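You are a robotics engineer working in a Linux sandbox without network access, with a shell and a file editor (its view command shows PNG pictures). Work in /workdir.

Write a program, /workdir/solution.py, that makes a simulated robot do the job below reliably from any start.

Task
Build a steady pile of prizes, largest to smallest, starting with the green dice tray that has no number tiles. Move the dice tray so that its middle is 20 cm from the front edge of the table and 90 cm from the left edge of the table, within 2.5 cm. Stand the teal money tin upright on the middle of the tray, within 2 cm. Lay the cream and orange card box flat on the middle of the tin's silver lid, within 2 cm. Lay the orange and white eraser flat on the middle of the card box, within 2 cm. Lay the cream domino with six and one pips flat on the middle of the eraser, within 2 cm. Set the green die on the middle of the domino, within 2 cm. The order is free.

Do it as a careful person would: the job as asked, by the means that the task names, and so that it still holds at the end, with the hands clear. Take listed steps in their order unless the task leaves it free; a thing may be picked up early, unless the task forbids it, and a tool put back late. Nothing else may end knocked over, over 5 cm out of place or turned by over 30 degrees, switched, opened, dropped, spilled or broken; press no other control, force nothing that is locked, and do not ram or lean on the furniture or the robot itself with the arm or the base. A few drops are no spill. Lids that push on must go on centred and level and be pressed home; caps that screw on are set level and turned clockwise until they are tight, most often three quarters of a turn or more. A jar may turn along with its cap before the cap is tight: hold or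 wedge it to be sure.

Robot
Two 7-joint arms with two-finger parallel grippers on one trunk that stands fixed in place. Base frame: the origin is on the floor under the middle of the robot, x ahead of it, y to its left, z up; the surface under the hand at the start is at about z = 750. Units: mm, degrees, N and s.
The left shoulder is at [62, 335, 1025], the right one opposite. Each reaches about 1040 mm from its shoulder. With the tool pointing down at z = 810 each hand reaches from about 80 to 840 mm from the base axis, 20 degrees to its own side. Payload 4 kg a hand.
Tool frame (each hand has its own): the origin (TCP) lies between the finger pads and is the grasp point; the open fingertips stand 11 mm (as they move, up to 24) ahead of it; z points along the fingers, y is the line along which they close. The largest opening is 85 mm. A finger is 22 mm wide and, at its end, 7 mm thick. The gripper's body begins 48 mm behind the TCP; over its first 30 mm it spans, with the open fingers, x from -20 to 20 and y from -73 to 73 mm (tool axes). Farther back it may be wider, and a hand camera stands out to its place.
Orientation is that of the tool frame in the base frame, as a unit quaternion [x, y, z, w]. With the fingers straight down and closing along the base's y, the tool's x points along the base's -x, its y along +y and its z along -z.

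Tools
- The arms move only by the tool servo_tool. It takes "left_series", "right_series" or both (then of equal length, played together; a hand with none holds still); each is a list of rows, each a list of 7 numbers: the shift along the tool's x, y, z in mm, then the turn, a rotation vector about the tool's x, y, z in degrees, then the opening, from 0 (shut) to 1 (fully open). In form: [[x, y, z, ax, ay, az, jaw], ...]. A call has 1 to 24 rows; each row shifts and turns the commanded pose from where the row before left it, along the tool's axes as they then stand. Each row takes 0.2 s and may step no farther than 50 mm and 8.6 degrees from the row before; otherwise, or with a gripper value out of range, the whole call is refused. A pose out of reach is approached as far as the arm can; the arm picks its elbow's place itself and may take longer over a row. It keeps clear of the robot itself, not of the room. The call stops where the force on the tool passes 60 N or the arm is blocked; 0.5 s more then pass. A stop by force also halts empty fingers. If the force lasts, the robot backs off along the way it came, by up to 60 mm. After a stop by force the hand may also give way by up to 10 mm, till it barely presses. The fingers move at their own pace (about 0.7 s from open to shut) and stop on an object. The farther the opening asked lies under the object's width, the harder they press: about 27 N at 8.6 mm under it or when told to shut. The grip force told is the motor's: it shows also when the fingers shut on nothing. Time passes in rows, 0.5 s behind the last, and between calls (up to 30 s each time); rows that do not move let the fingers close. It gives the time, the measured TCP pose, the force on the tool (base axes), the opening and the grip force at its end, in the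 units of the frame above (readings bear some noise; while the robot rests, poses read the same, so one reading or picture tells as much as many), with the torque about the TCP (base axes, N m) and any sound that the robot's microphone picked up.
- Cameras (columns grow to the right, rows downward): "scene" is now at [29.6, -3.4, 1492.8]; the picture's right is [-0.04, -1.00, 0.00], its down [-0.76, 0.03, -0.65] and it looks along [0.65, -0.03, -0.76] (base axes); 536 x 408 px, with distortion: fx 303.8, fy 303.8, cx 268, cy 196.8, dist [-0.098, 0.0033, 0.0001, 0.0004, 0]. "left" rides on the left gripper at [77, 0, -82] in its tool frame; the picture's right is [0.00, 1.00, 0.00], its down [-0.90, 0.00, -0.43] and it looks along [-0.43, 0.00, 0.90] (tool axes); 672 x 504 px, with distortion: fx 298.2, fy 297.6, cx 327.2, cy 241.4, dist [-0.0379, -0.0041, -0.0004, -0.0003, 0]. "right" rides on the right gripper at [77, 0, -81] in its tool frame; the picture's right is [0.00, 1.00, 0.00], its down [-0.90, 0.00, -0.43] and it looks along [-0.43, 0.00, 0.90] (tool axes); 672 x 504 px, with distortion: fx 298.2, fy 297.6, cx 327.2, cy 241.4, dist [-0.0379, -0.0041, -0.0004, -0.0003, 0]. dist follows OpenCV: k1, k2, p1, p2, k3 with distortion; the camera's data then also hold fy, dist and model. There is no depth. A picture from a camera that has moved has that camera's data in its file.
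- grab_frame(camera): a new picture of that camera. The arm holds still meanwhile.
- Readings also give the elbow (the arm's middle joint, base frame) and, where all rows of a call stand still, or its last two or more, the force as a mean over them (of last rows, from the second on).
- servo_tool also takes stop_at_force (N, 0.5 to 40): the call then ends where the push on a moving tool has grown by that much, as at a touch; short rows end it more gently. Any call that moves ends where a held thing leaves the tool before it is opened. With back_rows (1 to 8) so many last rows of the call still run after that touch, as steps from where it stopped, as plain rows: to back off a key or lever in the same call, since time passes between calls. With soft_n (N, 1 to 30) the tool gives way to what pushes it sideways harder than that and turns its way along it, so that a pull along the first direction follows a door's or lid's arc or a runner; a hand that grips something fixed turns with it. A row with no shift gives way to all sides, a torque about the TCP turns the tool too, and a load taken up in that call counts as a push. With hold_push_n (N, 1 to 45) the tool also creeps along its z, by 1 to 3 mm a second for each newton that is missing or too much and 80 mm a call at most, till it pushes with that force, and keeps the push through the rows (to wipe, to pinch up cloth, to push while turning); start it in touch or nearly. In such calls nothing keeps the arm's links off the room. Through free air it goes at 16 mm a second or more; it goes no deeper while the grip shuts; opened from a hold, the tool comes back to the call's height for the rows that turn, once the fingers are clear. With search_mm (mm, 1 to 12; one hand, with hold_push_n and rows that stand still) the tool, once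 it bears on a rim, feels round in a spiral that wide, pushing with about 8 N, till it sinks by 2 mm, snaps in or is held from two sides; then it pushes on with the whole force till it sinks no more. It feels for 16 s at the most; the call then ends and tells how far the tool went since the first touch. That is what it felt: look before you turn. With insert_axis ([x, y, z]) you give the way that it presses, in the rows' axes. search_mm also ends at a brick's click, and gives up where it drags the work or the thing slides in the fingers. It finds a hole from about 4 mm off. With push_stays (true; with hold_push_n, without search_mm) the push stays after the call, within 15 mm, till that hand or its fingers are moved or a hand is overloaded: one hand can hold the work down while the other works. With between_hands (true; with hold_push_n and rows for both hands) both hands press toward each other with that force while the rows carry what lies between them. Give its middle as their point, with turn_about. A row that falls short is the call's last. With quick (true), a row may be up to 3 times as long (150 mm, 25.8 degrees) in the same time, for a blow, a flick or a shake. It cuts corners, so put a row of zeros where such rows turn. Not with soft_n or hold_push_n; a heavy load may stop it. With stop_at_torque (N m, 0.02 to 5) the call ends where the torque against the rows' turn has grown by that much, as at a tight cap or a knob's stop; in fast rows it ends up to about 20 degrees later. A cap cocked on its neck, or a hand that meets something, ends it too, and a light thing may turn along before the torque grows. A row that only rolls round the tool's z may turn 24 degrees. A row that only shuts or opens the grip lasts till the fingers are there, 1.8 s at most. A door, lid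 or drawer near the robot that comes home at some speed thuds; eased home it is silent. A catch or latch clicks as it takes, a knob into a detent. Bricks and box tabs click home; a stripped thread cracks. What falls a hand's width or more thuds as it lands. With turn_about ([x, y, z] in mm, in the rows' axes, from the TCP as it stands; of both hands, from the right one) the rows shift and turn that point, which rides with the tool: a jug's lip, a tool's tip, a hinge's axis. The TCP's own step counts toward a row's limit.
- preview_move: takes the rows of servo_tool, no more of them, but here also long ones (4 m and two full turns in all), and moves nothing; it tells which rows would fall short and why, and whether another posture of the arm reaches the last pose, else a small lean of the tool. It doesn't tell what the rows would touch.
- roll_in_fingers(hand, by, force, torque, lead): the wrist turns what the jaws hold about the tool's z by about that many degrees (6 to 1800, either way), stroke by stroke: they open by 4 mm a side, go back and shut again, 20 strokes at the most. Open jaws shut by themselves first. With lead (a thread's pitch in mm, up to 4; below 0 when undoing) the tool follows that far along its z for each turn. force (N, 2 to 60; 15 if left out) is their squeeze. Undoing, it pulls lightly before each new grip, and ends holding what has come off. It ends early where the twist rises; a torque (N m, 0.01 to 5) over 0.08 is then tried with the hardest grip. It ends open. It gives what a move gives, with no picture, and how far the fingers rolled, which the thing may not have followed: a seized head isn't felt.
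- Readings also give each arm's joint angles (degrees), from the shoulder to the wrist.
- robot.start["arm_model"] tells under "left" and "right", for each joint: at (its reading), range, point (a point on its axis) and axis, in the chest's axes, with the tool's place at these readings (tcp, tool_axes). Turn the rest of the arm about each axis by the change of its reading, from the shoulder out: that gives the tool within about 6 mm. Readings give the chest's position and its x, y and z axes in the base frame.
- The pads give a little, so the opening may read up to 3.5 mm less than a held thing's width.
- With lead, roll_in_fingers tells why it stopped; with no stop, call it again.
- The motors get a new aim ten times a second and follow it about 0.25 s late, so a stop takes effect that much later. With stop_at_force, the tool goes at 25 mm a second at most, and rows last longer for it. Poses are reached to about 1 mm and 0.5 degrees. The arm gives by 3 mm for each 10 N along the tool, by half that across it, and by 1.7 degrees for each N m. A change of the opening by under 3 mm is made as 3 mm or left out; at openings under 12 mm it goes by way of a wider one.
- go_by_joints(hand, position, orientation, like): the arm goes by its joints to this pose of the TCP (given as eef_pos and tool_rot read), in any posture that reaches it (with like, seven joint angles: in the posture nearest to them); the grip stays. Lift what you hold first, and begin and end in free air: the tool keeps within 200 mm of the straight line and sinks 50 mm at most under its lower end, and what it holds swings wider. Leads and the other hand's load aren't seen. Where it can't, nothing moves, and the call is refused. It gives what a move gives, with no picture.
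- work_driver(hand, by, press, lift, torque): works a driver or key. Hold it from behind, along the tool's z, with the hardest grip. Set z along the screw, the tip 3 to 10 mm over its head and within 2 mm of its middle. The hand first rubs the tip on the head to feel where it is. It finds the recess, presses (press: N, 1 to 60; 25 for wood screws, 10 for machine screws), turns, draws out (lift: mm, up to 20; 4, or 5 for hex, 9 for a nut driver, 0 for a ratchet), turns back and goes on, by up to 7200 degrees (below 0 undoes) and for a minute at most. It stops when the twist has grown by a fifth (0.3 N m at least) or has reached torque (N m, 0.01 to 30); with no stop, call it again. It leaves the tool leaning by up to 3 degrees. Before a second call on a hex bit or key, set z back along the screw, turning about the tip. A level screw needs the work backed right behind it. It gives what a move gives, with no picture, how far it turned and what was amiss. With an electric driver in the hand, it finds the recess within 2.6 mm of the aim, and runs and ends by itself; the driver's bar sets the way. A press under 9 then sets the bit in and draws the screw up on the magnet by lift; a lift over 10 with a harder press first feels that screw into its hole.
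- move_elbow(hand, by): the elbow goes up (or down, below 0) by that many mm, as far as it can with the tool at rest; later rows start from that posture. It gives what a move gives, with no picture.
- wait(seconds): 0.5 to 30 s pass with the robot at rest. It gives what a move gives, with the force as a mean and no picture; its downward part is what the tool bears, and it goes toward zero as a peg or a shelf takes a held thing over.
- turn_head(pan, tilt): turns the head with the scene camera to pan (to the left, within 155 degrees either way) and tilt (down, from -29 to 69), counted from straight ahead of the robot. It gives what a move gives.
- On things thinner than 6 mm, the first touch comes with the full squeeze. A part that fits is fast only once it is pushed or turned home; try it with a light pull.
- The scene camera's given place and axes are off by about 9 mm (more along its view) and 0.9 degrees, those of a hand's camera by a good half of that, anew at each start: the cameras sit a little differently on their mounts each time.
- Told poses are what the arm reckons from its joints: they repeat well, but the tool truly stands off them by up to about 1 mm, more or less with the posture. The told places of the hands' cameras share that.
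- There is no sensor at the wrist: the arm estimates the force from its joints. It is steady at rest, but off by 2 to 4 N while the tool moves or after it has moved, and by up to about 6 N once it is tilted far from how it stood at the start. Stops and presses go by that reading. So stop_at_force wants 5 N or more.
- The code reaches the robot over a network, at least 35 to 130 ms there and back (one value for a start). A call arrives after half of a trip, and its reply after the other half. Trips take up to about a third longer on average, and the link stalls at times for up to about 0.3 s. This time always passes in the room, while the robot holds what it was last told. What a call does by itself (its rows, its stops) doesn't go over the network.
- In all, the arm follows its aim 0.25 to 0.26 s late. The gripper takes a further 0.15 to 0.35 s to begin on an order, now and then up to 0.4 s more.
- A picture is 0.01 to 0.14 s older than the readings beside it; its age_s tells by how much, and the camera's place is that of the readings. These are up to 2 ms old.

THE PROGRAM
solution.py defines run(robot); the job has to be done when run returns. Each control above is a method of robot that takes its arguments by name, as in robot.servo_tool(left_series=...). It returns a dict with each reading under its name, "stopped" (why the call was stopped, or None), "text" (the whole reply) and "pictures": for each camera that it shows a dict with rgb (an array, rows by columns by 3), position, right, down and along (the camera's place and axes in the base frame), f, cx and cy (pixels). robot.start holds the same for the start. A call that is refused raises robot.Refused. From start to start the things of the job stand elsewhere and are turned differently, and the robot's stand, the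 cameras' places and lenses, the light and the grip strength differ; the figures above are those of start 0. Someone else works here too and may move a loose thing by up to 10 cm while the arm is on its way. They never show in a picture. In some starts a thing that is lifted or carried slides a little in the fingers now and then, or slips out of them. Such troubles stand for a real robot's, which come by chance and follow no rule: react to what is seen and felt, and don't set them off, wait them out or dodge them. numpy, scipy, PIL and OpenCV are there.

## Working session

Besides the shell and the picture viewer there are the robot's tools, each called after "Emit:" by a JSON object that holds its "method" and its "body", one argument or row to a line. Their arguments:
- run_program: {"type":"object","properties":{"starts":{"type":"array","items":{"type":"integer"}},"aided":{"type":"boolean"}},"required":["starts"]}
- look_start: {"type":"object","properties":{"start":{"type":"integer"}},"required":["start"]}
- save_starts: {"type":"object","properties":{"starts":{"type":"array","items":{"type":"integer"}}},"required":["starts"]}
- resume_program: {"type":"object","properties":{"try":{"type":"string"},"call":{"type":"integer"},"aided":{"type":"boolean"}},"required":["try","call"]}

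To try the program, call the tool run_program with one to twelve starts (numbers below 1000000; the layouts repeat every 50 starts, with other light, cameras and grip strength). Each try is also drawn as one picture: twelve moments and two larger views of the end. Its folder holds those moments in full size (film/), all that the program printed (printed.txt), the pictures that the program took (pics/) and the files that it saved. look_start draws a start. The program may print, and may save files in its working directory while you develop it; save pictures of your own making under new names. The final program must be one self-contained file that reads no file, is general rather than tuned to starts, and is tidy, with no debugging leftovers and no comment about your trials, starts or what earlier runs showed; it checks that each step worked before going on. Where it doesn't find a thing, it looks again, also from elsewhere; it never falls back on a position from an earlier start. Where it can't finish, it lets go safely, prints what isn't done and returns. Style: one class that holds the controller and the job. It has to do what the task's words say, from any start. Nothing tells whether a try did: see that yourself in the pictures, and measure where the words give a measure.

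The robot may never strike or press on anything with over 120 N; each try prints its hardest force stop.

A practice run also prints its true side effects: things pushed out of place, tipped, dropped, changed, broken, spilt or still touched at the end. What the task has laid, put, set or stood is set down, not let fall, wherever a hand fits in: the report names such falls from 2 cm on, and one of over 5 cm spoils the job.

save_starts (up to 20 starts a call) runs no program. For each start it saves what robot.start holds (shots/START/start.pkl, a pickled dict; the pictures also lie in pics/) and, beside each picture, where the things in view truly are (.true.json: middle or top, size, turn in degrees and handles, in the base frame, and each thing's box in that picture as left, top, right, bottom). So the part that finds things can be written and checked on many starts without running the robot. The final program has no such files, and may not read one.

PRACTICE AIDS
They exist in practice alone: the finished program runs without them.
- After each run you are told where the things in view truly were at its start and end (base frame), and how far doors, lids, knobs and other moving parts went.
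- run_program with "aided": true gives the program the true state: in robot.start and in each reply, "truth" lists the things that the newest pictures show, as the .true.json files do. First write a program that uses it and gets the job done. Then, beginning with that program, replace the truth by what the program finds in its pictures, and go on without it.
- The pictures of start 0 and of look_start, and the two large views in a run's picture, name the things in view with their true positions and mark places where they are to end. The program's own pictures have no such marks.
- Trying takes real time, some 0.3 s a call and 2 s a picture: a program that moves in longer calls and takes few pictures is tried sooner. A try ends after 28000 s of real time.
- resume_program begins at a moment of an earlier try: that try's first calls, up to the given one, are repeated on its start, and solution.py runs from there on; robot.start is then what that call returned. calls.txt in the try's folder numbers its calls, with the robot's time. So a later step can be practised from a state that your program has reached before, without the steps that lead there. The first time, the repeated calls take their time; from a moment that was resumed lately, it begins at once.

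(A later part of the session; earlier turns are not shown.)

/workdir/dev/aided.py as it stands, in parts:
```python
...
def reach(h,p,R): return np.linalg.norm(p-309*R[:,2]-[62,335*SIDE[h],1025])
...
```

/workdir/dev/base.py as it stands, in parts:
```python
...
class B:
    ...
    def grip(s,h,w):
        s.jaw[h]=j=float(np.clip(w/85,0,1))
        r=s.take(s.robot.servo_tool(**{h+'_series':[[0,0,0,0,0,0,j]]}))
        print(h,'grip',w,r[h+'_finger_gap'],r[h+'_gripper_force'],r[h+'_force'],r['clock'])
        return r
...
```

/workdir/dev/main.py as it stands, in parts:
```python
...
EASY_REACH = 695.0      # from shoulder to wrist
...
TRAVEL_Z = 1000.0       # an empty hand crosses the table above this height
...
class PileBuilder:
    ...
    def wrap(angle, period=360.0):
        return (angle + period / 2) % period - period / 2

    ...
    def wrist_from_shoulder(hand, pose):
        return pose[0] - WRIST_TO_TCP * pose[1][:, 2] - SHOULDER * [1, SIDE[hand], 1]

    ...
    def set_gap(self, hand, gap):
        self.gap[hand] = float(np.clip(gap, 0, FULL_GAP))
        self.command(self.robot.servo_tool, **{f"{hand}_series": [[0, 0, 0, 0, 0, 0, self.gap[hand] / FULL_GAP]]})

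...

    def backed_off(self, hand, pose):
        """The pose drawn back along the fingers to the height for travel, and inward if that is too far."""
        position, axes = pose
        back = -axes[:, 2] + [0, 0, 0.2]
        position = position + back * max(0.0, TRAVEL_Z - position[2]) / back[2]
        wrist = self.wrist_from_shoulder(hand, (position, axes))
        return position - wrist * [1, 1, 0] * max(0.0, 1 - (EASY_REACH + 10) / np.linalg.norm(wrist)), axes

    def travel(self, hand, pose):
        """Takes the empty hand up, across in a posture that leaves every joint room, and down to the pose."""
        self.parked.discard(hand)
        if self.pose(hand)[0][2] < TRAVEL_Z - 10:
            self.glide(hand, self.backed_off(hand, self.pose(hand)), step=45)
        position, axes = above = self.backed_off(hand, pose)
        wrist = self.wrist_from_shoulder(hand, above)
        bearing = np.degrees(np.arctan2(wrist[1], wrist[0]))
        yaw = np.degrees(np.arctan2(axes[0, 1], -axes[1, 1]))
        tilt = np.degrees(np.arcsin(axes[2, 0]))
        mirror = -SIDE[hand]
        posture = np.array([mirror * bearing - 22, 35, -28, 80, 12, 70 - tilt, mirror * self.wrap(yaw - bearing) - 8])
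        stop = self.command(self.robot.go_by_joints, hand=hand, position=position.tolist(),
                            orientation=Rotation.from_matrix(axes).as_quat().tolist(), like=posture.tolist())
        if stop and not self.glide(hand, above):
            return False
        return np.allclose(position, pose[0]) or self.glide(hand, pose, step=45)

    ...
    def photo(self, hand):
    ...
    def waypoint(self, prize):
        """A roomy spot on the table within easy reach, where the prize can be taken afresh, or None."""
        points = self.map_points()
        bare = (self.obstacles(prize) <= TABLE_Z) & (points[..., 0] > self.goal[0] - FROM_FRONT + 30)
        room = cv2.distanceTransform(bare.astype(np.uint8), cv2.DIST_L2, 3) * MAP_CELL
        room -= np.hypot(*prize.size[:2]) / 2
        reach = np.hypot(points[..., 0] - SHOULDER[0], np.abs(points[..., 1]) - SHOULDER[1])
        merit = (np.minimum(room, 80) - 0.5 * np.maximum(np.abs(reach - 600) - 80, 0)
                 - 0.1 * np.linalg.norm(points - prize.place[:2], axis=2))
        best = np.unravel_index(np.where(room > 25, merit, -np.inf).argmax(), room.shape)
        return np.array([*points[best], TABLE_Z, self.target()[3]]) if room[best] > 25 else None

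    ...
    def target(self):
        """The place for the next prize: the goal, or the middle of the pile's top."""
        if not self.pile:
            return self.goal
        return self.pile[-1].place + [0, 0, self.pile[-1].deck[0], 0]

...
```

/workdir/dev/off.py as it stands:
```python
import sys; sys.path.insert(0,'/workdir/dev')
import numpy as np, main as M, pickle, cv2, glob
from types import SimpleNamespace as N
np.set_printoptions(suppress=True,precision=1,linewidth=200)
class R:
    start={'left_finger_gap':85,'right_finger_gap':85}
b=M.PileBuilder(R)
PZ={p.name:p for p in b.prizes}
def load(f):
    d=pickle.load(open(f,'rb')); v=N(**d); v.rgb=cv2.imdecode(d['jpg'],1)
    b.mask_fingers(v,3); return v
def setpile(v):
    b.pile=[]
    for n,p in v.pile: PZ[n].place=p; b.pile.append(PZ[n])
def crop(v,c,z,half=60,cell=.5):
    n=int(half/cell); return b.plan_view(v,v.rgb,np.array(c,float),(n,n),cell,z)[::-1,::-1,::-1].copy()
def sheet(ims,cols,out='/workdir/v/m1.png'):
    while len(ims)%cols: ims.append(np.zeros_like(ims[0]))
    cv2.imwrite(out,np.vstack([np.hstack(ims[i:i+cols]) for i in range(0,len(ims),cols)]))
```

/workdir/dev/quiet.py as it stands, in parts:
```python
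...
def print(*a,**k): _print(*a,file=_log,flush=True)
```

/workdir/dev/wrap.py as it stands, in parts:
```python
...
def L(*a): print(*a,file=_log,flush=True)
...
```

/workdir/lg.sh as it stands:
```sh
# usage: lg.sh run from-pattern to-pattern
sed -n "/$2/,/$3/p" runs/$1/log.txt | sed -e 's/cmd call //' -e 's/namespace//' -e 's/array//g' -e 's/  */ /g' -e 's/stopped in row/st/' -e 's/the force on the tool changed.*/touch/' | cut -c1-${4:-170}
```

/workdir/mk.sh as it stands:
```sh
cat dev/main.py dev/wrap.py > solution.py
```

```bash
cd /workdir; grep -v '^  cmd' runs/016_start151/log.txt | sed -n '/cand eraser/,/lies eraser True/p' | sed -e 's/array//g' -e 's/  */ /g' | cut -c1-200; echo; grep -B3 -A3 NOTE runs/016_start152/log.txt | cut -c1-330
```

```text
cand eraser [([949.7, 146.5, 750. , 0. ]), ([909.7, 38.5, 750. , 180. ]), ([ 800.7, -842.5, 750. , 75. ])] 4.5
spot eraser v 28 [951.7 146.5 750. -1. ] [(0.93, 750)] err [-1.3 -1.5 -1. ] ([953.0, 148.0, 756.0], 0)
grasp eraser left (0, 0, 0, 62) yaw 0 tilt 45 gap 70 cost 184 [951.7 146.5 750. -1. ] [615.7 46.8 866. 0. ]
spot eraser v 29 [951.1 146.5 750. 0. ] [(0.95, 750)] err [-1.9 -1.5 0. ] ([953.0, 148.0, 756.0], 0)
spot eraser v 30 [1004.4 171.2 750. -4. ] [(0.92, 750)] err [-2.6 -2.8 0. ] ([1007.0, 174.0, 756.0], 0)
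pick eraser False
spot eraser v 31 [1005.1 172.5 750. -5. ] [(0.92, 750)] err [-1.9 -1.5 -1. ] ([1007.0, 174.0, 756.0], 0)
spot card box v 32 [615.7 46. 846. 0. ] [(0.39, 750), (0.44, 756), (0.71, 846)] err [-1.3 -1. 0. ] ([617.0, 47.0, 857.0], 0)
lies card box True [ 1.7 -1.7 0. ]
grasp eraser left (0, 0, 0, 62) yaw 0 tilt 55 gap 85.0 cost 192 [1005.1 172.5 750. -5. ] [737.5 275. 750. 0. ]
spot eraser v 33 [1004.4 171.8 750. -4. ] [(0.95, 750)] err [-2.6 -2.2 0. ] ([1007.0, 174.0, 756.0], 0)
spot eraser v 34 [1004.4 171.2 750. -4. ] [(0.94, 750)] err [-2.6 -2.8 0. ] ([1007.0, 174.0, 756.0], 0)
spot eraser v 35 [1004.4 171.2 750. -4. ] [(0.92, 750)] err [-2.6 -2.8 0. ] ([1007.0, 174.0, 756.0], 0)
pick eraser True
transfer eraser False
spot eraser v 36 [974. 183.6 750. 355. ] [(0.91, 750)] err [-1. -1.4 -1. ] ([975.0, 185.0, 756.0], 0)
spot card box v 37 [615.7 46. 846. 0. ] [(0.39, 750), (0.44, 756), (0.7, 846)] err [-1.3 -1. 0. ] ([617.0, 47.0, 857.0], 0)
lies card box True [ 1.7 -1.7 0. ]
grasp eraser left (0, 0, 0, 62) yaw 0 tilt 50 gap 85.0 cost 80 [974. 183.6 750. 355. ] [737.5 275. 750. 360. ]
spot eraser v 38 [973.3 183. 750. -5. ] [(0.95, 750)] err [-1.7 -2. -1. ] ([975.0, 185.0, 756.0], 0)
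spot eraser v 39 [973.3 182.3 750. -5. ] [(0.94, 750)] err [-1.7 -2.7 -1. ] ([975.0, 185.0, 756.0], 0)
spot eraser v 40 [973.3 182.3 750. 355. ] [(0.92, 750)] err [-1.7 -2.7 -1. ] ([975.0, 185.0, 756.0], 0)
pick eraser True
transfer eraser True
spot eraser v 41 [737.5 275. 750. 0. ] [(0.94, 750), (0.6, 756), (0.41, 846), (0.57, 866)] err [-0.5 -1. 0. ] ([738.0, 276.0, 756.0], 0)
lies eraser False [ 121.8 229. -116. ]
spot card box v 42 [615.7 46. 846. 0. ] [(0.39, 750), (0.44, 756), (0.7, 846)] err [-1.3 -1. 0. ] ([617.0, 47.0, 857.0], 0)
lies card box True [ 1.7 -1.7 0. ]
grasp eraser left (0, 0, 0, 62) yaw 0 tilt 0 gap 85.0 cost 30 [737.5 275. 750. 0. ] [615.7 46. 866. 0. ]
spot eraser v 43 [737.5 275. 750. 1. ] [(0.88, 750)] err [-0.5 -1. 1. ] ([738.0, 276.0, 756.0], 0)
spot eraser v 44 [737.5 275. 750. 1. ] [(0.85, 750)] err [-0.5 -1. 1. ] ([738.0, 276.0, 756.0], 0)
spot eraser v 45 [738.2 275.7 750. -1. ] [(0.83, 750)] err [ 0.2 -0.3 -1. ] ([738.0, 276.0, 756.0], 0)
pick eraser True
transfer eraser True
spot eraser v 46 [615.7 46.7 866. -1. ] [(0.71, 750), (0.62, 756), (0.92, 846), (0.95, 866)] err [-0.3 -1.3 0. ] ([616.0, 48.0, 872.0], 0)
lies eraser True [0. 0.7 0. ]

transfer eraser True
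  cmd call right 1  [ 653.9 -283.9  831.4] F [-2.6, -0.8, 1.2] gap 84.7 0.1 q [ 51  68  67 128  30 -59 -72] t 265.6 
  cmd call right 9  [ 499.8 -284.1  979.8] F [-1.4, -2.5, 1.8] gap 84.7 0.0 q [-48  34 -85 145 -58 -59  54] t 273.0 
  NOTE right hand out of reach, approached as far as the arm can row 8 (row 8: joint 4 at its end (1 is at the shoulder); short by 23.0 mm and 0.0 degrees)
  cmd call right 0  [ 598.7 -285.6 1000.2] F [-0.5, -0.8, 0.1] gap 84.7 0.0 q [-15  27 -31  87  20  56 -21] t 279.6 
  cmd call right 2  [ 606.5 -284.2  961.5] F [-1.2, -0.1, 0.8] gap 84.7 0.0 q [-14  30 -29  89  22  52 -22] t 280.6 
spot eraser v 32 [ 660.7 -282.3  750.     0. ] [(0.93, 750), (0.64, 756), (0.46, 846), (0.45, 866)] err [ 0.7  0.7 -1. ] ([660.0, -283.0, 756.0], 0)
```

```bash
cd /workdir; sh lg.sh 016_start152 'cand eraser' 'lies eraser False' 200 | head -50; ls runs/016_start152/film; sh lg.sh 016_start151 'cand eraser' 'pick eraser True' 200 | head -50
```

```text
cand eraser [([ 969. , -134.1, 750. , 0. ]), ([866.5, -61.8, 750. , 195. ]), ([944.6, 233.6, 750. , 270. ])] 4.5
 right 0 [ 842.1 -162.9 999.4] F [-2.0, -0.5, 0.4] gap 84.7 0.0 q [12 52 2 42 -2 57 1] t 224.2 
 right 3 [ 867.9 -156.2 942.8] F [-2.0, -0.9, 0.8] gap 84.7 0.1 q [13 58 2 38 -2 54 1] t 225.4 
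spot eraser v 28 [ 969. -134.1 750. -1. ] [(0.91, 750)] err [ 1. 0.9 -1. ] ([968.0, -135.0, 756.0], 0)
grasp eraser right (0, 0, 0, 62) yaw 0 tilt 55 gap 70 cost 114 [ 969. -134.1 750. -1. ] [ 660. -285. 750. 0.]
 right 1 [ 867.6 -155.9 942.9] F [-2.0, -0.5, 0.9] gap 84.7 0.2 q [13 58 2 38 -2 54 1] t 228.7 
 right 3 [ 841.1 -161.2 1000.3] F [-0.8, 0.1, -0.6] gap 84.7 0.0 q [13 52 2 42 -2 57 1] t 229.9 
 right 0 [ 786.3 -130.2 1000.1] F [-3.2, -1.9, 2.1] gap 84.7 0.1 q [ 38 39 23 88 59 9 -82] t 235.0 
 right 9 [ 962.2 -133.1 833.5] F [-3.0, -1.6, 1.5] gap 84.7 0.0 q [ 17 72 1 45 56 17 -67] t 238.1 
spot eraser v 29 [ 969. -134.1 750. -1. ] [(0.93, 750)] err [ 1. 0.9 -1. ] ([968.0, -135.0, 756.0], 0)
 right 1 [ 962.1 -134.2 833. ] F [-3.2, -1.9, 1.6] gap 70.1 0.1 q [ 17 72 1 46 56 17 -67] t 241.6 
 right 8 8 [ 961.7 -133.2 794.3] F [-2.7, -0.7, 2.3] gap 70.1 0.1 q [ 19 75 6 45 57 14 -72] t 243.7 
spot eraser v 30 [ 969. -134.1 750. -1. ] [(0.92, 750)] err [ 1. 0.9 -1. ] ([968.0, -135.0, 756.0], 0)
 right 10 8 [ 962.8 -134. 771.1] F [-2.6, -1.0, 1.9] gap 70.1 0.0 q [ 20 78 11 44 57 11 -76] t 247.7 
spot eraser v 31 [ 969. -134.8 750. -1. ] [(0.85, 750)] err [ 1. 0.2 -1. ] ([968.0, -135.0, 756.0], 0)
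 right 1 [ 962.8 -134.1 771.3] F [-2.6, -1.2, 2.1] gap 61.9 30.3 q [ 20 78 11 44 57 11 -76] t 250.4 
pick eraser True
 right 7 [ 963.2 -133.8 823.9] F [-3.3, -2.1, 2.0] gap 61.9 30.1 q [ 18 73 3 45 55 16 -67] t 252.4 
 right 20 [ 652.4 -286.1 790.4] F [-1.7, -1.6, 1.3] gap 61.9 30.4 q [ 50 75 64 128 23 -62 -72] t 256.9 
 right 21 5 [ 654.2 -284. 771.8] F [-3.7, -1.3, 3.3] gap 61.9 30.3 q [ 50 78 62 126 20 -63 -72] t 261.3 st 19 (right hand): touch
 right 1 [ 654.2 -284. 771.7] F [-3.6, -1.7, 2.6] gap 70.8 0.1 q [ 50 78 62 126 20 -63 -72] t 262.5 
 right 7 [ 653.8 -283.9 831.3] F [-2.4, -0.8, 1.2] gap 70.8 0.1 q [ 51 68 67 128 30 -59 -72] t 264.4 
transfer eraser True
 right 1 [ 653.9 -283.9 831.4] F [-2.6, -0.8, 1.2] gap 84.7 0.1 q [ 51 68 67 128 30 -59 -72] t 265.6 
 right 9 [ 499.8 -284.1 979.8] F [-1.4, -2.5, 1.8] gap 84.7 0.0 q [-48 34 -85 145 -58 -59 54] t 273.0 
 NOTE right hand out of reach, approached as far as the arm can row 8 (row 8: joint 4 at its end (1 is at the shoulder); short by 23.0 mm and 0.0 degrees)
 right 0 [ 598.7 -285.6 1000.2] F [-0.5, -0.8, 0.1] gap 84.7 0.0 q [-15 27 -31 87 20 56 -21] t 279.6 
 right 2 [ 606.5 -284.2 961.5] F [-1.2, -0.1, 0.8] gap 84.7 0.0 q [-14 30 -29 89 22 52 -22] t 280.6 
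spot eraser v 32 [ 660.7 -282.3 750. 0. ] [(0.93, 750), (0.64, 756), (0.46, 846), (0.45, 866)] err [ 0.7 0.7 -1. ] ([660.0, -283.0, 756.0], 0)
lies eraser False [ 94.7 -238.3 -116. ]
00_0s.png
01_23s.png
02_48s.png
03_71s.png
04_99s.png
05_123s.png
06_157s.png
07_193s.png
08_252s.png
09_303s.png
10_374s.png
11_435s.png
cand eraser [([949.7, 146.5, 750. , 0. ]), ([909.7, 38.5, 750. , 180. ]), ([ 800.7, -842.5, 750. , 75. ])] 4.5
 right 0 [ 400.1 -480.6 1100.4] F [0.3, 0.7, -1.0] gap 85.1 0.0 q [-54 3 -27 95 -4 74 28] t 225.2 
 left 0 [822.5 173.5 999.6] F [0.5, 2.4, -0.1] gap 85.1 0.0 q [12 48 1 49 -2 53 2] t 228.9 
 left 3 [848.1 168.3 942.1] F [0.8, 1.7, -1.2] gap 85.1 0.1 q [12 54 2 47 -2 49 2] t 230.1 
spot eraser v 28 [951.7 146.5 750. -1. ] [(0.93, 750)] err [-1.3 -1.5 -1. ] ([953.0, 148.0, 756.0], 0)
grasp eraser left (0, 0, 0, 62) yaw 0 tilt 45 gap 70 cost 184 [951.7 146.5 750. -1. ] [615.7 46.8 866. 0. ]
 left 1 [848.1 168.2 942.7] F [0.5, 1.6, -1.0] gap 85.1 0.2 q [12 54 2 47 -2 49 2] t 233.1 
 left 3 [ 821.6 173.5 1000.2] F [0.5, 0.5, -0.5] gap 85.1 0.0 q [12 48 2 50 -2 53 1] t 234.3 
 left 0 [ 818. 148.7 1000.6] F [2.0, 2.3, 0.2] gap 85.1 0.0 q [ 17 42 -2 71 31 27 -40] t 237.2 
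 left 7 [946.5 147. 834.6] F [0.7, 1.3, 1.7] gap 85.1 0.0 q [ 14 71 -4 40 29 27 -33] t 239.1 
spot eraser v 29 [951.1 146.5 750. 0. ] [(0.95, 750)] err [-1.9 -1.5 0. ] ([953.0, 148.0, 756.0], 0)
 left 1 [946.3 146.8 835. ] F [0.7, 0.9, 1.5] gap 70.3 0.1 q [ 14 71 -4 40 29 27 -33] t 242.1 
 left 9 8 [946.1 146.9 794.4] F [1.3, 1.9, 1.2] gap 70.3 0.0 q [ 14 74 -3 40 32 25 -38] t 244.4 
spot eraser v 30 [1004.4 171.2 750. -4. ] [(0.92, 750)] err [-2.6 -2.8 0. ] ([1007.0, 174.0, 756.0], 0)
 left 1 [946. 146.9 794.8] F [1.5, 1.9, 1.1] gap 70.3 0.0 q [ 14 74 -3 40 32 25 -38] t 246.6 
 left 7 [946.5 146.1 854.9] F [0.4, 1.8, 0.2] gap 70.3 0.1 q [ 14 70 -6 39 31 30 -34] t 248.6 
pick eraser False
 left 1 [946.5 146.1 855. ] F [0.6, 1.8, 0.1] gap 85.1 0.2 q [ 14 70 -6 39 31 30 -34] t 249.7 
 left 7 [ 832.4 146. 1000. ] F [2.8, 1.3, 0.8] gap 85.1 0.2 q [ 17 43 -2 68 31 28 -40] t 251.7 
 left 0 [ 850.4 198.4 1000.5] F [1.5, 0.6, 0.4] gap 85.1 0.0 q [ 8 48 -2 51 2 46 0] t 254.5 
 left 3 [887.9 191.1 931.9] F [0.6, 1.3, 0.2] gap 85.1 0.0 q [ 8 58 -2 45 2 43 0] t 255.7 
spot eraser v 31 [1005.1 172.5 750. -5. ] [(0.92, 750)] err [-1.9 -1.5 -1. ] ([1007.0, 174.0, 756.0], 0)
 left 3 [ 849.8 198.1 1000.2] F [1.2, 3.6, -1.1] gap 85.1 0.0 q [ 8 48 -2 52 2 45 0] t 258.5 
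 left 0 [ 562.3 46.8 1067.5] F [0.6, 1.8, 0.4] gap 85.1 0.1 q [ 27 28 -12 68 15 73 -40] t 261.3 
spot card box v 32 [615.7 46. 846. 0. ] [(0.39, 750), (0.44, 756), (0.71, 846)] err [-1.3 -1. 0. ] ([617.0, 47.0, 857.0], 0)
lies card box True [ 1.7 -1.7 0. ]
grasp eraser left (0, 0, 0, 62) yaw 0 tilt 55 gap 85.0 cost 192 [1005.1 172.5 750. -5. ] [737.5 275. 750. 0. ]
 left 1 [ 562.7 46.8 1067.2] F [0.7, 1.8, 0.5] gap 85.1 0.0 q [ 27 28 -12 68 15 73 -40] t 265.2 
 left 0 [ 823. 188.1 1000.3] F [0.4, 0.9, 0.4] gap 85.1 0.1 q [ 19 39 10 85 37 3 -46] t 269.5 
 left 9 [998.5 172.2 834.3] F [1.3, 1.9, -0.7] gap 85.1 0.1 q [ 9 76 -8 36 37 15 -33] t 271.9 
spot eraser v 33 [1004.4 171.8 750. -4. ] [(0.95, 750)] err [-2.6 -2.2 0. ] ([1007.0, 174.0, 756.0], 0)
 left 1 [998.8 172.3 834. ] F [1.5, 2.2, -0.8] gap 85.1 0.1 q [ 9 76 -8 36 37 15 -33] t 274.1 
 left 9 8 [998. 172. 793.9] F [1.5, 1.9, -1.3] gap 85.1 0.2 q [ 10 80 -4 35 36 13 -36] t 276.4 
spot eraser v 34 [1004.4 171.2 750. -4. ] [(0.94, 750)] err [-2.6 -2.8 0. ] ([1007.0, 174.0, 756.0], 0)
 left 10 8 [997.5 171.8 772.1] F [3.5, 2.1, 2.4] gap 85.1 0.0 q [ 12 82 0 34 36 12 -40] t 280.4 
spot eraser v 35 [1004.4 171.2 750. -4. ] [(0.92, 750)] err [-2.6 -2.8 0. ] ([1007.0, 174.0, 756.0], 0)
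 left 1 [998.3 172. 771. ] F [2.7, 2.9, 0.7] gap 61.9 36.1 q [ 11 82 -1 34 36 12 -39] t 283.2 
pick eraser True
```

```bash
cd /workdir; python3 - <<'EOF'
s=open('dev/main.py').read()
old=s[s.index('    def backed_off'):s.index('    def travel')]
new='''    def backed_off(self, hand, pose):
        """The pose drawn back along the fingers to the height for travel, kept within easy reach."""
        position, axes = pose
        back = -axes[:, 2] + [0, 0, 0.2]
        position = position + back * max(0.0, TRAVEL_Z - position[2]) / back[2]
        wrist = self.wrist_from_shoulder(hand, (position, axes))
        distance = np.linalg.norm(wrist)
        return position + wrist * [1, 1, 0] * (np.clip(distance, 380, EASY_REACH + 10) / distance - 1), axes

'''
s=s.replace(old,new)
s=s.replace("np.abs(reach - 600) - 80, 0)","np.abs(reach - 635) - 55, 0)")
open('dev/main.py','w').write(s)
EOF
cat > dev/drop.py <<'EOF'

# ======== forced drops ========
import random as _rd
class Drop(Dev):
    dropped=set(); cur=None
    def transfer(s,prize,g):
        s.cur=(prize,g); o=super().transfer(prize,g); s.cur=None; return o
    def glide(s,hand,*poses,step=35.0):
        if s.cur and len(poses)>3 and s.cur[0].name in WHO and s.cur[0].name not in s.dropped and s.cur[1].target[2]>750:
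            prize,g=s.cur; s.dropped.add(prize.name)
            rnd=_rd.Random(int(abs(s.robot.start['left_eef_pos'][0])*10)+len(s.dropped))
            d=rnd.uniform(*RANGE)
            k=min(range(len(poses)),key=lambda i:abs(np.linalg.norm(poses[i][0][:2]-poses[-1][0][:2])-d))
            super().glide(hand,*poses[:k+1],step=step)
            gap=s.gap[hand]; s.set_gap(hand,g.grip[3]+10); s.set_gap(hand,gap)
            t=s.photo(hand).T.get(prize.name)
            L('DROP',prize.name,round(d),t); s.ev.append(f'DROP {prize.name} {d:.0f}'+(f" at {np.array(t['centre'])-[*s.goal[:2],750]} tilt {t['tilt']}" if t else ''))
            return False
        return super().glide(hand,*poses,step=step)
def run(robot):
    d=Drop(robot)
    try: d.run()
    except Exception: L(_tb.format_exc()); print(_tb.format_exc()[-600:])
    print('; '.join(d.ev)[:1100])
EOF
cat > mkd.sh <<'EOF'
cat dev/main.py dev/wrap.py dev/drop.py > solution.py; echo "WHO=$1; RANGE=$2" >> solution.py
EOF
sh mkd.sh "('eraser','domino','green die')" "(55,115)"; python3 -c "import solution"; rm -f log.txt
```

```text
(no output)
```

Emit:
{"method": "run_program", "body": {
  "starts": [200,217,220,223],
  "aided": true
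}}

```text
start 200: the program ran to its end; ended at 579 s after 390 calls; force stops 0; side effects: eraser was dropped, not set down; picture: runs/017_start200/film.png
truly, at the start (base frame, mm): dice tray middle [601.0, 150.0, 769.0], turned -90.0 degrees; table front top [565.0, -50.0, 750.0], turned -90.0 degrees; money tin middle [570.0, -272.0, 793.0], turned -90.0 degrees; dice tray top [601.0, 150.0, 756.0], turned -92.0 degrees; card box middle [719.0, -416.0, 760.0], turned -90.0 degrees; money tin lid middle [570.0, -272.0, 835.0], turned -90.0 degrees; eraser middle [866.0, -177.0, 756.0], turned -90.0 degrees; domino middle [786.0, 320.0, 754.0], turned -90.0 degrees; green die middle [967.0, -263.0, 758.0], turned 16.0 degrees; card box tongue middle [668.0, -416.0, 769.0], turned to -7.1 degrees (shut 0.0, open 95.0); card box left tab middle [673.0, -388.0, 760.0], turned to 80.0 degrees (shut 90.0, open 95.0); dice tower middle [630.0, -710.0, 865.0], turned -90.0 degrees; paper drawer middle [628.0, -600.0, 643.0], slid to 0.0 (shut 0.0, open 300.0)
truly, at the end (base frame, mm): dice tray middle [615.0, -50.0, 769.0], turned -90.0 degrees; table front top [565.0, -50.0, 750.0], turned -90.0 degrees; money tin middle [617.0, -51.0, 799.0], turned -90.0 degrees; dice tray top [615.0, -50.0, 756.0], turned -92.0 degrees; card box middle [615.0, -51.0, 857.0], turned -97.0 degrees; money tin lid middle [617.0, -51.0, 841.0], turned -90.0 degrees; eraser middle [685.0, -55.0, 762.0], turned -88.0 degrees; domino middle [786.0, 320.0, 754.0], turned -90.0 degrees
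truly, parts that move: card box tongue turns from 0 (shut) to 95 (open) degrees: -7.1 at the start, -7.1 to -4.8 on the way, -4.8 at the end; card box left tab turns from 90 (shut) to 95 (open) degrees: 80 at the start, 80 to 80 on the way, 80 at the end; paper drawer slides from 0 (shut) to 300 (open) mm: 0 at the start, 0 to 0 on the way, 0 at the end; card box flap turns from 0 (shut) to 90 (open) degrees: 38.8 at the start, 38.8 to 40.9 on the way, 40.6 at the end; folded card leaf turns from -50 (shut) to 120 (open) degrees: 0.6 at the start, 0.6 to 0.6 on the way, 0.6 at the end; dice drawer slides from 0 (shut) to 300 (open) mm: 0 at the start, 0 to 0 on the way, 0 at the end
Stopped: the eraser could not be set in its place. Not piled up: eraser, domino, green die.
pickfail eraser; heard:thud; DROP eraser 71 at [69. -6. 12.] tilt 0; transferfail eraser; pickfail eraser; pickfail eraser; pickfail eraser; miss eraser v54; pickfail eraser; pickfail eraser; off card box; off card box; pickfail eraser; miss eraser v74; pickfail eraser; pickfail eraser

start 217: the program ran to its end; ended at 629 s after 361 calls; force stops 0; side effects: none; picture: runs/017_start217/film.png
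truly, at the start (base frame, mm): dice tray middle [474.0, 218.0, 769.0], turned -90.0 degrees; table front top [515.0, 50.0, 750.0], turned -90.0 degrees; money tin middle [607.0, -188.0, 793.0], turned -90.0 degrees; dice tray top [474.0, 218.0, 756.0], turned -92.0 degrees; card box middle [907.0, -253.0, 760.0], turned -90.0 degrees; money tin lid middle [607.0, -188.0, 835.0], turned -90.0 degrees; eraser middle [842.0, -139.0, 756.0], turned -90.0 degrees; domino middle [692.0, 296.0, 754.0], turned -90.0 degrees; green die middle [909.0, -98.0, 758.0], turned -147.0 degrees; card box tongue middle [857.0, -253.0, 769.0], turned to -7.1 degrees (shut 0.0, open 95.0)
truly, at the end (base frame, mm): dice tray middle [566.0, 49.0, 769.0], turned -90.0 degrees; table front top [515.0, 50.0, 750.0], turned -90.0 degrees; money tin middle [565.0, 50.0, 799.0], turned -90.0 degrees; dice tray top [566.0, 49.0, 756.0], turned -92.0 degrees; card box middle [564.0, 52.0, 857.0], turned -89.0 degrees; money tin lid middle [565.0, 50.0, 841.0], turned -90.0 degrees; eraser middle [611.0, -18.0, 762.0], turned -154.0 degrees; domino middle [692.0, 296.0, 754.0], turned -90.0 degrees; dice tower middle [580.0, -610.0, 865.0], turned -90.0 degrees
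truly, parts that move: card box tongue turns from 0 (shut) to 95 (open) degrees: -7.1 at the start, -7.1 to -4.9 on the way, -4.9 at the end; dice cage turns from 0 (shut) to 180 (open) degrees: 0 at the start, 0 to 0 on the way, 0 at the end; paper drawer slides from 0 (shut) to 300 (open) mm: 0 at the start, 0 to 0 on the way, 0 at the end; card box flap turns from 0 (shut) to 90 (open) degrees: 38.8 at the start, 38.8 to 39.9 on the way, 39.9 at the end; number nine tile turns from 0 (shut) to 118 (open) degrees: -0 at the start, -0 to -0 on the way, -0 at the end; folded card leaf turns from -50 (shut) to 120 (open) degrees: 0.6 at the start, 0.6 to 0.6 on the way, 0.6 at the end; dice drawer slides from 0 (shut) to 300 (open) mm: 0 at the start, 0 to 0 on the way, 0 at the end; card box left tab turns from 90 (shut) to 95 (open) degrees: 80 at the start, 80 to 80 on the way, 80 at the end
Stopped: the eraser could not be set in its place. Not piled up: eraser, domino, green die.
DROP eraser 107 at [ 44. -69.  12.] tilt 180; transferfail eraser; pickfail eraser; pickfail eraser; pickfail eraser; pickfail eraser; pickfail eraser; pickfail eraser; pickfail eraser; pickfail eraser; pickfail eraser

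start 220: the program ran to its end; ended at 1413 s after 911 calls; force stops 0; side effects: none; picture: runs/017_start220/film.png
truly, at the start (base frame, mm): dice tray middle [519.0, 235.0, 769.0], turned -90.0 degrees; table front top [465.0, 50.0, 750.0], turned -90.0 degrees; money tin middle [426.0, -202.0, 793.0], turned -90.0 degrees; dice tray top [519.0, 235.0, 756.0], turned -92.0 degrees; card box middle [871.0, -270.0, 760.0], turned -90.0 degrees; money tin lid middle [426.0, -202.0, 835.0], turned -90.0 degrees; eraser middle [723.0, 21.0, 756.0], turned -90.0 degrees; domino middle [677.0, 327.0, 754.0], turned -90.0 degrees; green die middle [733.0, -91.0, 758.0], turned -176.0 degrees; folded card leaf middle [801.0, 203.0, 764.0], turned to 0.6 degrees (shut -50.0, open 120.0); pen cap middle [800.0, 174.0, 756.0], turned 77.0 degrees; folded card middle [808.0, 201.0, 750.0], turned -104.0 degrees; black sketch pen middle [809.0, 231.0, 755.0], turned 77.0 degrees; blue die middle [811.0, 77.0, 759.0], turned -83.0 degrees; dice tower middle [530.0, -610.0, 865.0], turned -90.0 degrees; blue die middle [812.0, 58.0, 759.0], turned -86.0 degrees
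truly, at the end (base frame, mm): dice tray middle [503.0, 60.0, 769.0], turned -96.0 degrees; table front top [465.0, 50.0, 750.0], turned -90.0 degrees; money tin middle [477.0, 56.0, 799.0], turned -96.0 degrees; dice tray top [503.0, 60.0, 756.0], turned -98.0 degrees; card box middle [538.0, 64.0, 802.0], turned -80.0 degrees; money tin lid middle [477.0, 56.0, 841.0], turned -96.0 degrees; eraser middle [570.0, 44.0, 767.0], turned -88.0 degrees; domino middle [574.0, 131.0, 760.0], turned -6.0 degrees; green die middle [733.0, -91.0, 758.0], turned -176.0 degrees; dice tower middle [530.0, -610.0, 865.0], turned -90.0 degrees
truly, parts that move: folded card leaf turns from -50 (shut) to 120 (open) degrees: 0.6 at the start, 0.6 to 0.6 on the way, 0.6 at the end; dice cage turns from 0 (shut) to 180 (open) degrees: 0 at the start, 0 to 0 on the way, 0 at the end; card box tongue turns from 0 (shut) to 95 (open) degrees: -7.1 at the start, -7.2 to -3.1 on the way, -3.1 at the end; card box flap turns from 0 (shut) to 90 (open) degrees: 38.8 at the start, 24.7 to 43.3 on the way, 25.4 at the end; card box left tab turns from 90 (shut) to 95 (open) degrees: 80 at the start, 80 to 80.1 on the way, 80.1 at the end; number nine tile turns from 0 (shut) to 118 (open) degrees: -0 at the start, -0 to -0 on the way, -0 at the end; number eight tile turns from 0 (shut) to 118 (open) degrees: -0 at the start, -0 to -0 on the way, -0 at the end; number seven tile turns from 0 (shut) to 118 (open) degrees: -0 at the start, -0 to -0 on the way, -0 at the end
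Stopped: the eraser was not found. Not piled up: eraser, domino, green die.
DROP eraser 113 at [112. -16.   6.] tilt 0; transferfail eraser; pickfail eraser; DROP domino 81 at [58. 82. 10.] tilt 0; transferfail domino; miss domino v50; pickfail domino; nofollow; pickfail domino; miss domino v55; pickfail domino; miss domino v58; pickfail domino; nofollow; pickfail domino; pickfail domino; miss eraser v66; miss eraser v67; miss eraser v68; miss card box v83; miss card box v84; miss card box v85; miss card box v98; miss card box v99; miss card box v100; miss card box v113; miss card box v114; off card box; off card box; miss card box v119; heard:thud; pickfail domino; miss eraser v133; miss eraser v134; miss eraser v135; miss eraser v148; miss eraser v149; miss eraser v150; miss eraser v163; miss eraser v164; miss eraser v165; miss eraser v178; miss eraser v179; miss eraser v180; miss eraser v181; miss eraser v182; miss eraser v183; miss eraser v196; miss eraser v197; miss eraser v198; miss eraser v211; miss eraser v212; miss eraser v213

start 223: the program ran to its end; ended at 764 s after 454 calls; force stops 0; side effects: card tipped; card was pushed out of place; card was pushed out of place; card was dropped, not set down; picture: runs/017_start223/film.png
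truly, at the start (base frame, mm): dice tray middle [564.0, 297.0, 769.0], turned -90.0 degrees; table front top [465.0, 0.0, 750.0], turned -90.0 degrees; money tin middle [352.0, -301.0, 793.0], turned -90.0 degrees; dice tray top [564.0, 297.0, 756.0], turned -92.0 degrees; card box middle [594.0, -178.0, 760.0], turned -90.0 degrees; money tin lid middle [352.0, -301.0, 835.0], turned -90.0 degrees; eraser middle [741.0, 19.0, 756.0], turned -90.0 degrees; domino middle [872.0, 116.0, 754.0], turned -90.0 degrees; green die middle [730.0, -156.0, 758.0], turned 88.0 degrees; card box tongue middle [543.0, -178.0, 769.0], turned to -7.1 degrees (shut 0.0, open 95.0); card box flap middle [542.0, -178.0, 758.0], turned to 38.8 degrees (shut 0.0, open 90.0); card box left tab middle [548.0, -150.0, 760.0], turned to 80.0 degrees (shut 90.0, open 95.0); folded card leaf middle [801.0, 153.0, 764.0], turned to 0.6 degrees (shut -50.0, open 120.0); pen cap middle [800.0, 124.0, 756.0], turned 77.0 degrees; black sketch pen middle [809.0, 181.0, 755.0], turned 77.0 degrees; folded card middle [808.0, 151.0, 750.0], turned -104.0 degrees
truly, at the end (base frame, mm): dice tray middle [516.0, 1.0, 769.0], turned -90.0 degrees; table front top [465.0, 0.0, 750.0], turned -90.0 degrees; money tin middle [516.0, 1.0, 799.0], turned -90.0 degrees; dice tray top [516.0, 1.0, 756.0], turned -92.0 degrees; card box middle [517.0, 0.0, 857.0], turned -90.0 degrees; money tin lid middle [516.0, 1.0, 841.0], turned -90.0 degrees; eraser middle [516.0, -1.0, 872.0], turned -91.0 degrees; domino middle [686.0, 36.0, 754.0], turned -88.0 degrees; green die middle [730.0, -156.0, 758.0], turned 88.0 degrees; dice tower middle [530.0, -660.0, 865.0], turned -90.0 degrees; white die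 middle [635.0, 645.0, 758.0], turned -40.0 degrees
truly, parts that move: card box tongue turns from 0 (shut) to 95 (open) degrees: -7.1 at the start, -7.1 to -6.4 on the way, -6.4 at the end; card box flap turns from 0 (shut) to 90 (open) degrees: 38.8 at the start, 38.8 to 39.1 on the way, 39.1 at the end; card box left tab turns from 90 (shut) to 95 (open) degrees: 80 at the start, 80 to 80 on the way, 80 at the end; folded card leaf turns from -50 (shut) to 120 (open) degrees: 0.6 at the start, 0.6 to 0.6 on the way, 0.6 at the end; card box right tab turns from 90 (shut) to 95 (open) degrees: 80 at the start, 80 to 80 on the way, 80 at the end; dice cage turns from 0 (shut) to 180 (open) degrees: 0 at the start, 0 to 0 on the way, 0 at the end; number nine tile turns from 0 (shut) to 118 (open) degrees: -0 at the start, -0 to -0 on the way, -0 at the end; number eight tile turns from 0 (shut) to 118 (open) degrees: -0 at the start, -0 to -0 on the way, -0 at the end
Stopped: the domino could not be set in its place. Not piled up: domino, green die.
DROP eraser 107 at [108.   9.   6.] tilt 0; transferfail eraser; pickfail domino; heard:thud; pickfail domino; via domino; pickfail domino; via domino; pickfail domino; pickfail domino; via domino; pickfail domino; via domino; pickfail domino; via domino; pickfail domino; via domino; pickfail domino; heard:thud; STOP stopped in row 14 (left hand): the held thing left; DROP domino 78 at [170.  35.   4.] tilt 0; transferfail domino
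```

```bash
cd /workdir; sh lg.sh 017_start223 'cand domino' 'DROP domino' 190 | sed -e 's/q \[[^]]*\]//' | head -75
```

```text
cand domino [([872., 115., 750., 0.]), ([809. , 149.5, 750. , 165. ]), ([ 549.9, -166.1, 750. , 0. ])] 9.5
 left 0 [768.6 143.1 999.6] F [0.4, 0.4, 1.7] gap 84.6 0.0  t 336.9 
 left 2 [786.9 138.1 948. ] F [2.0, -1.2, 0.6] gap 84.6 0.1  t 338.8 
spot domino v 39 [871.5 114.5 750. 0. ] [(0.89, 750)] err [-0.5 -1.5 0. ] ([872.0, 116.0, 754.0], 0)
grasp domino left (0, 0, 0, 48) yaw 0 tilt 30 gap 72 cost 60 [871.5 114.5 750. 0. ] [515.3 -1.3 878. -2. ]
 left 1 [787. 138.4 946.9] F [2.6, -2.1, 1.6] gap 84.6 0.0  t 342.7 
 left 2 [767.4 143.5 999.9] F [2.7, -0.8, 1.1] gap 84.6 0.0  t 343.7 
 left 0 [ 789.5 114.1 1000. ] F [0.4, 0.0, 1.1] gap 84.6 0.0  t 345.7 
 left 7 [868.2 114.9 834.1] F [0.4, 0.0, 1.1] gap 84.6 0.1  t 347.6 
spot domino v 40 [871.5 114.5 750. 0. ] [(0.92, 750)] err [-0.5 -1.5 0. ] ([872.0, 116.0, 754.0], 0)
 left 1 [868.6 114.1 834.5] F [-0.6, -0.3, 1.7] gap 72.2 0.1  t 350.6 
 left 9 8 [867.6 113.9 794.7] F [2.8, -0.2, 0.4] gap 72.2 0.0  t 353.0 
spot domino v 41 [913.5 87. 750. 2. ] [(0.9, 750)] err [-0.5 -2. 0. ] ([914.0, 89.0, 754.0], 0)
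 left 1 [867.9 114.2 794.2] F [1.8, -0.6, 0.6] gap 72.2 0.1  t 355.3 
 left 7 [867.5 114. 854.9] F [0.3, -0.7, -0.6] gap 72.2 0.2  t 357.2 
pick domino False
 left 1 [867.5 114. 855. ] F [0.2, -0.7, -0.5] gap 84.6 0.0  t 358.6 
 left 6 [800.3 114.6 999.3] F [0.4, -0.8, -0.5] gap 84.6 0.1  t 360.6 
 left 0 [ 786.4 124.3 1000. ] F [1.1, 0.6, 0.9] gap 84.6 0.1  t 362.5 
 left 3 [814.9 115.7 938.4] F [0.9, -0.2, 1.0] gap 84.6 0.0  t 363.6 
spot domino v 42 [913.5 87.5 750. 2. ] [(0.9, 750)] err [-0.5 -1.5 0. ] ([914.0, 89.0, 754.0], 0)
 left 3 [ 786.1 123.9 1000. ] F [1.8, -0.3, 0.2] gap 84.6 0.1  t 366.4 
 left 0 [ 462.2 -1.3 1079.2] F [1.3, -0.9, 0.5] gap 84.6 0.0  t 369.8 
spot eraser v 43 [516. -1.3 866. -1. ] [(0.67, 750), (0.6, 756), (0.9, 846), (0.92, 866)] err [ 0. -0.3 0. ] ([516.0, -1.0, 872.0], 0)
lies eraser True [ 0. -0.7 0. ]
grasp domino left (0, 0, 0, 48) yaw 0 tilt 40 gap 56 cost 593 [913.5 87.5 750. 2. ] [516. -1.3 878. -1. ]
 left 1 [ 462.3 -1.1 1079.2] F [1.4, -1.2, 0.7] gap 84.6 0.0  t 373.6 
 left 0 [796.7 82.8 999.9] F [0.5, -2.1, 0.9] gap 84.6 0.0  t 376.1 
 left 7 [907.2 87.6 833.1] F [-0.2, -1.4, -0.4] gap 84.6 0.1  t 378.1 
spot domino v 44 [913.5 87.5 750. 2. ] [(0.91, 750)] err [-0.5 -1.5 0. ] ([914.0, 89.0, 754.0], 0)
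 left 1 [907.2 87.4 833.8] F [1.0, 1.0, 0.8] gap 56.2 0.0  t 381.1 
 left 9 8 [907.2 86.8 793. ] F [1.4, 0.1, 1.8] gap 56.2 0.1  t 383.4 
spot domino v 45 [913.5 87.5 750. 2. ] [(0.89, 750)] err [-0.5 -1.5 0. ] ([914.0, 89.0, 754.0], 0)
 left 8 8 [908.6 87. 785.6] F [-0.7, 0.7, 2.4] gap 56.2 0.4  t 387.4 st 8 (left hand): touch
 NOTE heard thud
spot domino v 46 [913.5 87. 750. 2. ] [(0.87, 750)] err [-0.5 -2. 0. ] ([914.0, 89.0, 754.0], 0)
 left 1 [907.4 87.2 784.9] F [-1.4, 0.6, 1.9] gap 56.2 1.2  t 389.7 
 left 7 [907.3 87.4 845. ] F [0.3, -0.4, -0.6] gap 56.2 0.1  t 391.7 
pick domino False
 left 1 [907.3 87.4 845. ] F [0.3, -0.5, -0.8] gap 84.6 0.1  t 392.9 
 left 7 [803.5 83.1 999.6] F [1.3, -0.5, -0.4] gap 84.6 0.0  t 394.8 
 left 0 [ 786.5 124.2 1000.2] F [2.6, 0.4, -0.1] gap 84.6 0.2  t 397.7 
 left 3 [813.7 115.2 937.7] F [-1.9, 0.4, 1.3] gap 84.6 0.1  t 398.9 
spot domino v 47 [914. 87.5 750. 2. ] [(0.89, 750)] err [-0. -1.5 0. ] ([914.0, 89.0, 754.0], 0)
 left 3 [ 786.4 124. 1000.8] F [-0.1, -0.6, -0.1] gap 84.6 0.0  t 401.8 
 left 0 [ 462.4 -1.1 1078.9] F [1.6, -2.6, 1.0] gap 84.6 0.1  t 405.1 
spot eraser v 48 [516. -1.3 866. -1. ] [(0.7, 750), (0.61, 756), (0.91, 846), (0.93, 866)] err [ 0. -0.3 0. ] ([516.0, -1.0, 872.0], 0)
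lies eraser True [ 0. -0.7 0. ]
grasp domino left (0, 0, 0, 48) yaw 0 tilt 50 gap 56 cost 578 [914. 87.5 750. 2. ] [697.5 197.5 750. -1. ]
 left 1 [ 462.8 -1. 1078.6] F [1.7, -2.6, 0.9] gap 84.6 0.0  t 409.0 
 left 0 [752.4 81.1 999.1] F [0.3, -0.2, 0.5] gap 84.6 0.1  t 412.3 
 left 8 [905.7 89.1 832.3] F [-0.8, 0.6, -2.1] gap 84.6 0.1  t 414.5 
spot domino v 49 [913.5 87.5 750. 2. ] [(0.91, 750)] err [-0.5 -1.5 0. ] ([914.0, 89.0, 754.0], 0)
 left 1 [905.8 88.1 833.2] F [-1.7, 0.4, -1.7] gap 56.2 0.0  t 417.4 
 left 9 8 [904.4 87.2 792. ] F [0.5, -1.1, -0.1] gap 56.2 0.0  t 419.8 
spot domino v 50 [913.5 87.5 750. 2. ] [(0.87, 750)] err [-0.5 -1.5 0. ] ([914.0, 89.0, 754.0], 0)
 left 8 8 [904.8 86.2 784.1] F [-0.9, 1.3, 1.3] gap 56.2 0.6  t 423.6 st 8 (left hand): touch
spot domino v 51 [913.5 87.5 750. 2. ] [(0.85, 750)] err [-0.5 -1.5 0. ] ([914.0, 89.0, 754.0], 0)
 left 1 [904.9 87.3 784.1] F [1.0, 1.1, 0.1] gap 56.2 0.0  t 425.9 
 left 7 [904.5 87.2 844.2] F [-0.3, 0.0, 1.3] gap 56.2 0.2  t 427.9 
pick domino False
 left 1 [904.7 87.1 843.2] F [-0.6, 0.2, 0.1] gap 84.6 0.1  t 429.3 
 left 8 [760.8 81.8 999.5] F [0.5, 0.1, -1.4] gap 84.6 0.2  t 431.4 
 left 0 [ 786.4 124.9 1000.3] F [0.7, 1.5, -0.2] gap 84.6 0.0  t 435.7 
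 left 3 [814.5 116. 937.6] F [0.8, 1.8, -0.4] gap 84.6 0.0  t 437.1 
spot domino v 52 [914. 87.5 750. 2. ] [(0.89, 750)] err [-0. -1.5 0. ] ([914.0, 89.0, 754.0], 0)
 left 3 [786.5 124.5 999.8] F [0.3, -0.8, 0.8] gap 84.6 0.1  t 439.9 
 left 0 [ 463. -1.7 1078.5] F [1.2, -0.2, -0.4] gap 84.6 0.1  t 443.2 
spot eraser v 53 [516. -1.3 866. -1. ] [(0.7, 750), (0.61, 756), (0.92, 846), (0.93, 866)] err [ 0. -0.3 0. ] ([516.0, -1.0, 872.0], 0)
lies eraser True [ 0. -0.7 0. ]
grasp domino left (0, 0, 0, 48) yaw 0 tilt 60 gap 56 cost 581 [914. 87.5 750. 2. ] [697.5 197.5 750. -1. ]
 left 1 [ 462.8 -1.2 1078.5] F [1.4, -0.5, 0.3] gap 84.6 0.0  t 447.0 
 left 0 [ 693.3 80.1 1000.1] F [0.4, -1.6, -0.2] gap 84.6 0.0  t 451.8 
 left 10 [904. 88.1 830.5] F [-0.5, -0.1, 2.0] gap 84.6 0.0  t 454.5 
spot domino v 54 [913.5 87.5 750. 2. ] [(0.9, 750)] err [-0.5 -1.5 0. ] ([914.0, 89.0, 754.0], 0)
```

View /workdir/runs/017_start223/film.png

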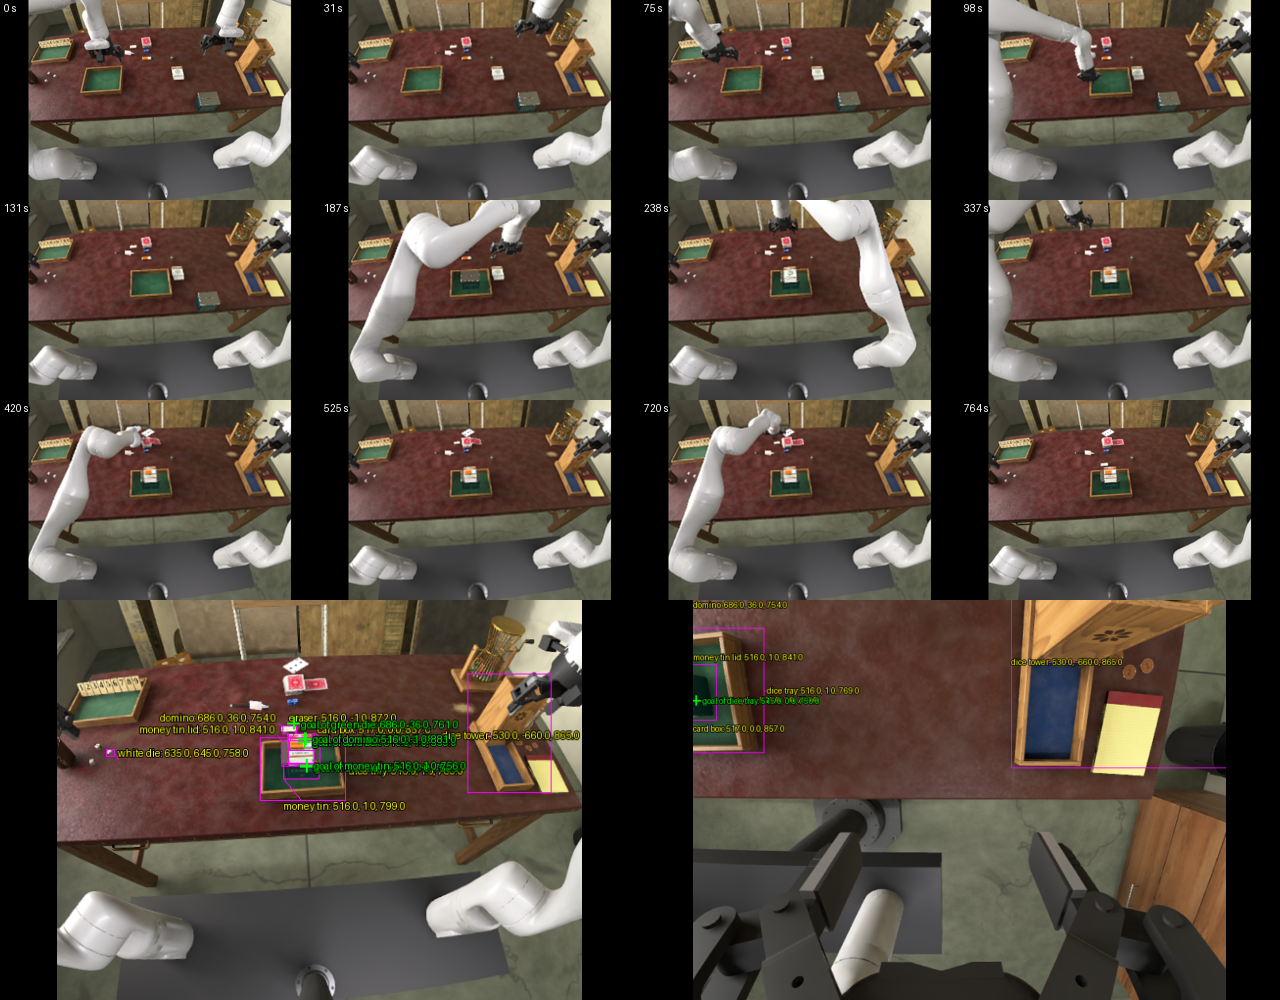

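```bash
cd /workdir; cat > t17.py <<'EOF'
import sys,re; sys.path.insert(0,'dev')
from off import *
r='runs/017_start223'
ims=[cv2.resize(load(f'{r}/v{n:03d}.pkl').rgb[:400,100:580,::-1],None,fx=1,fy=1) for n in (42,44,45,46,47)]
h=np.load(f'{r}/h043.npz')['h'].astype(float)-750
i,j=((np.array([900,60])-M.MAP_MIDDLE)/2.5+M.MAP_HALF).astype(int)
im=cv2.applyColorMap(np.clip(h[i-50:i+50,j-60:j+60]*2.5,0,255).astype(np.uint8),cv2.COLORMAP_JET)[::-1,::-1]
ims.append(cv2.resize(im,(480,400),interpolation=cv2.INTER_NEAREST))
sheet(ims,3)
for k,t in load(f'{r}/v042.pkl').T.items(): print(k,t.get('centre'),t.get('size'),t.get('yaw'),t.get('tilt'))
EOF
python3 t17.py
```

```text
dice tray [516.0, 1.0, 769.0] [240.0, 190.0, 38.0] -90.0 0
table front None [1100.0, 250.0] -90.0 None
money tin [516.0, 1.0, 799.0] [100.0, 70.0, 86.0] -90.0 0
card box [517.0, 0.0, 857.0] [68.0, 92.0, 20.0] -90.0 0
money tin lid [516.0, 1.0, 841.0] [105.0, 75.0, 11.0] -90.0 0
eraser [516.0, -1.0, 872.0] [62.0, 22.0, 12.0] -91.0 0
domino [914.0, 89.0, 754.0] [48.0, 24.0, 8.0] -88.0 0
green die [730.0, -156.0, 758.0] [16.0, 16.0, 16.0] 88.0 0
folded card leaf [801.0, 153.0, 764.0] None None None
pen cap [800.0, 124.0, 756.0] [10.0, 10.0, 34.0] 77.0 89
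folded card [808.0, 151.0, 750.0] [44.0, 29.0, 1.0] -104.0 0
black sketch pen [809.0, 181.0, 755.0] [8.0, 8.0, 128.0] 77.0 89
blue die [812.0, 8.0, 759.0] [18.0, 18.0, 18.0] -86.0 0
playing card [907.0, 16.0, 771.0] [64.0, 89.0, 0.0] -83.0 0
```

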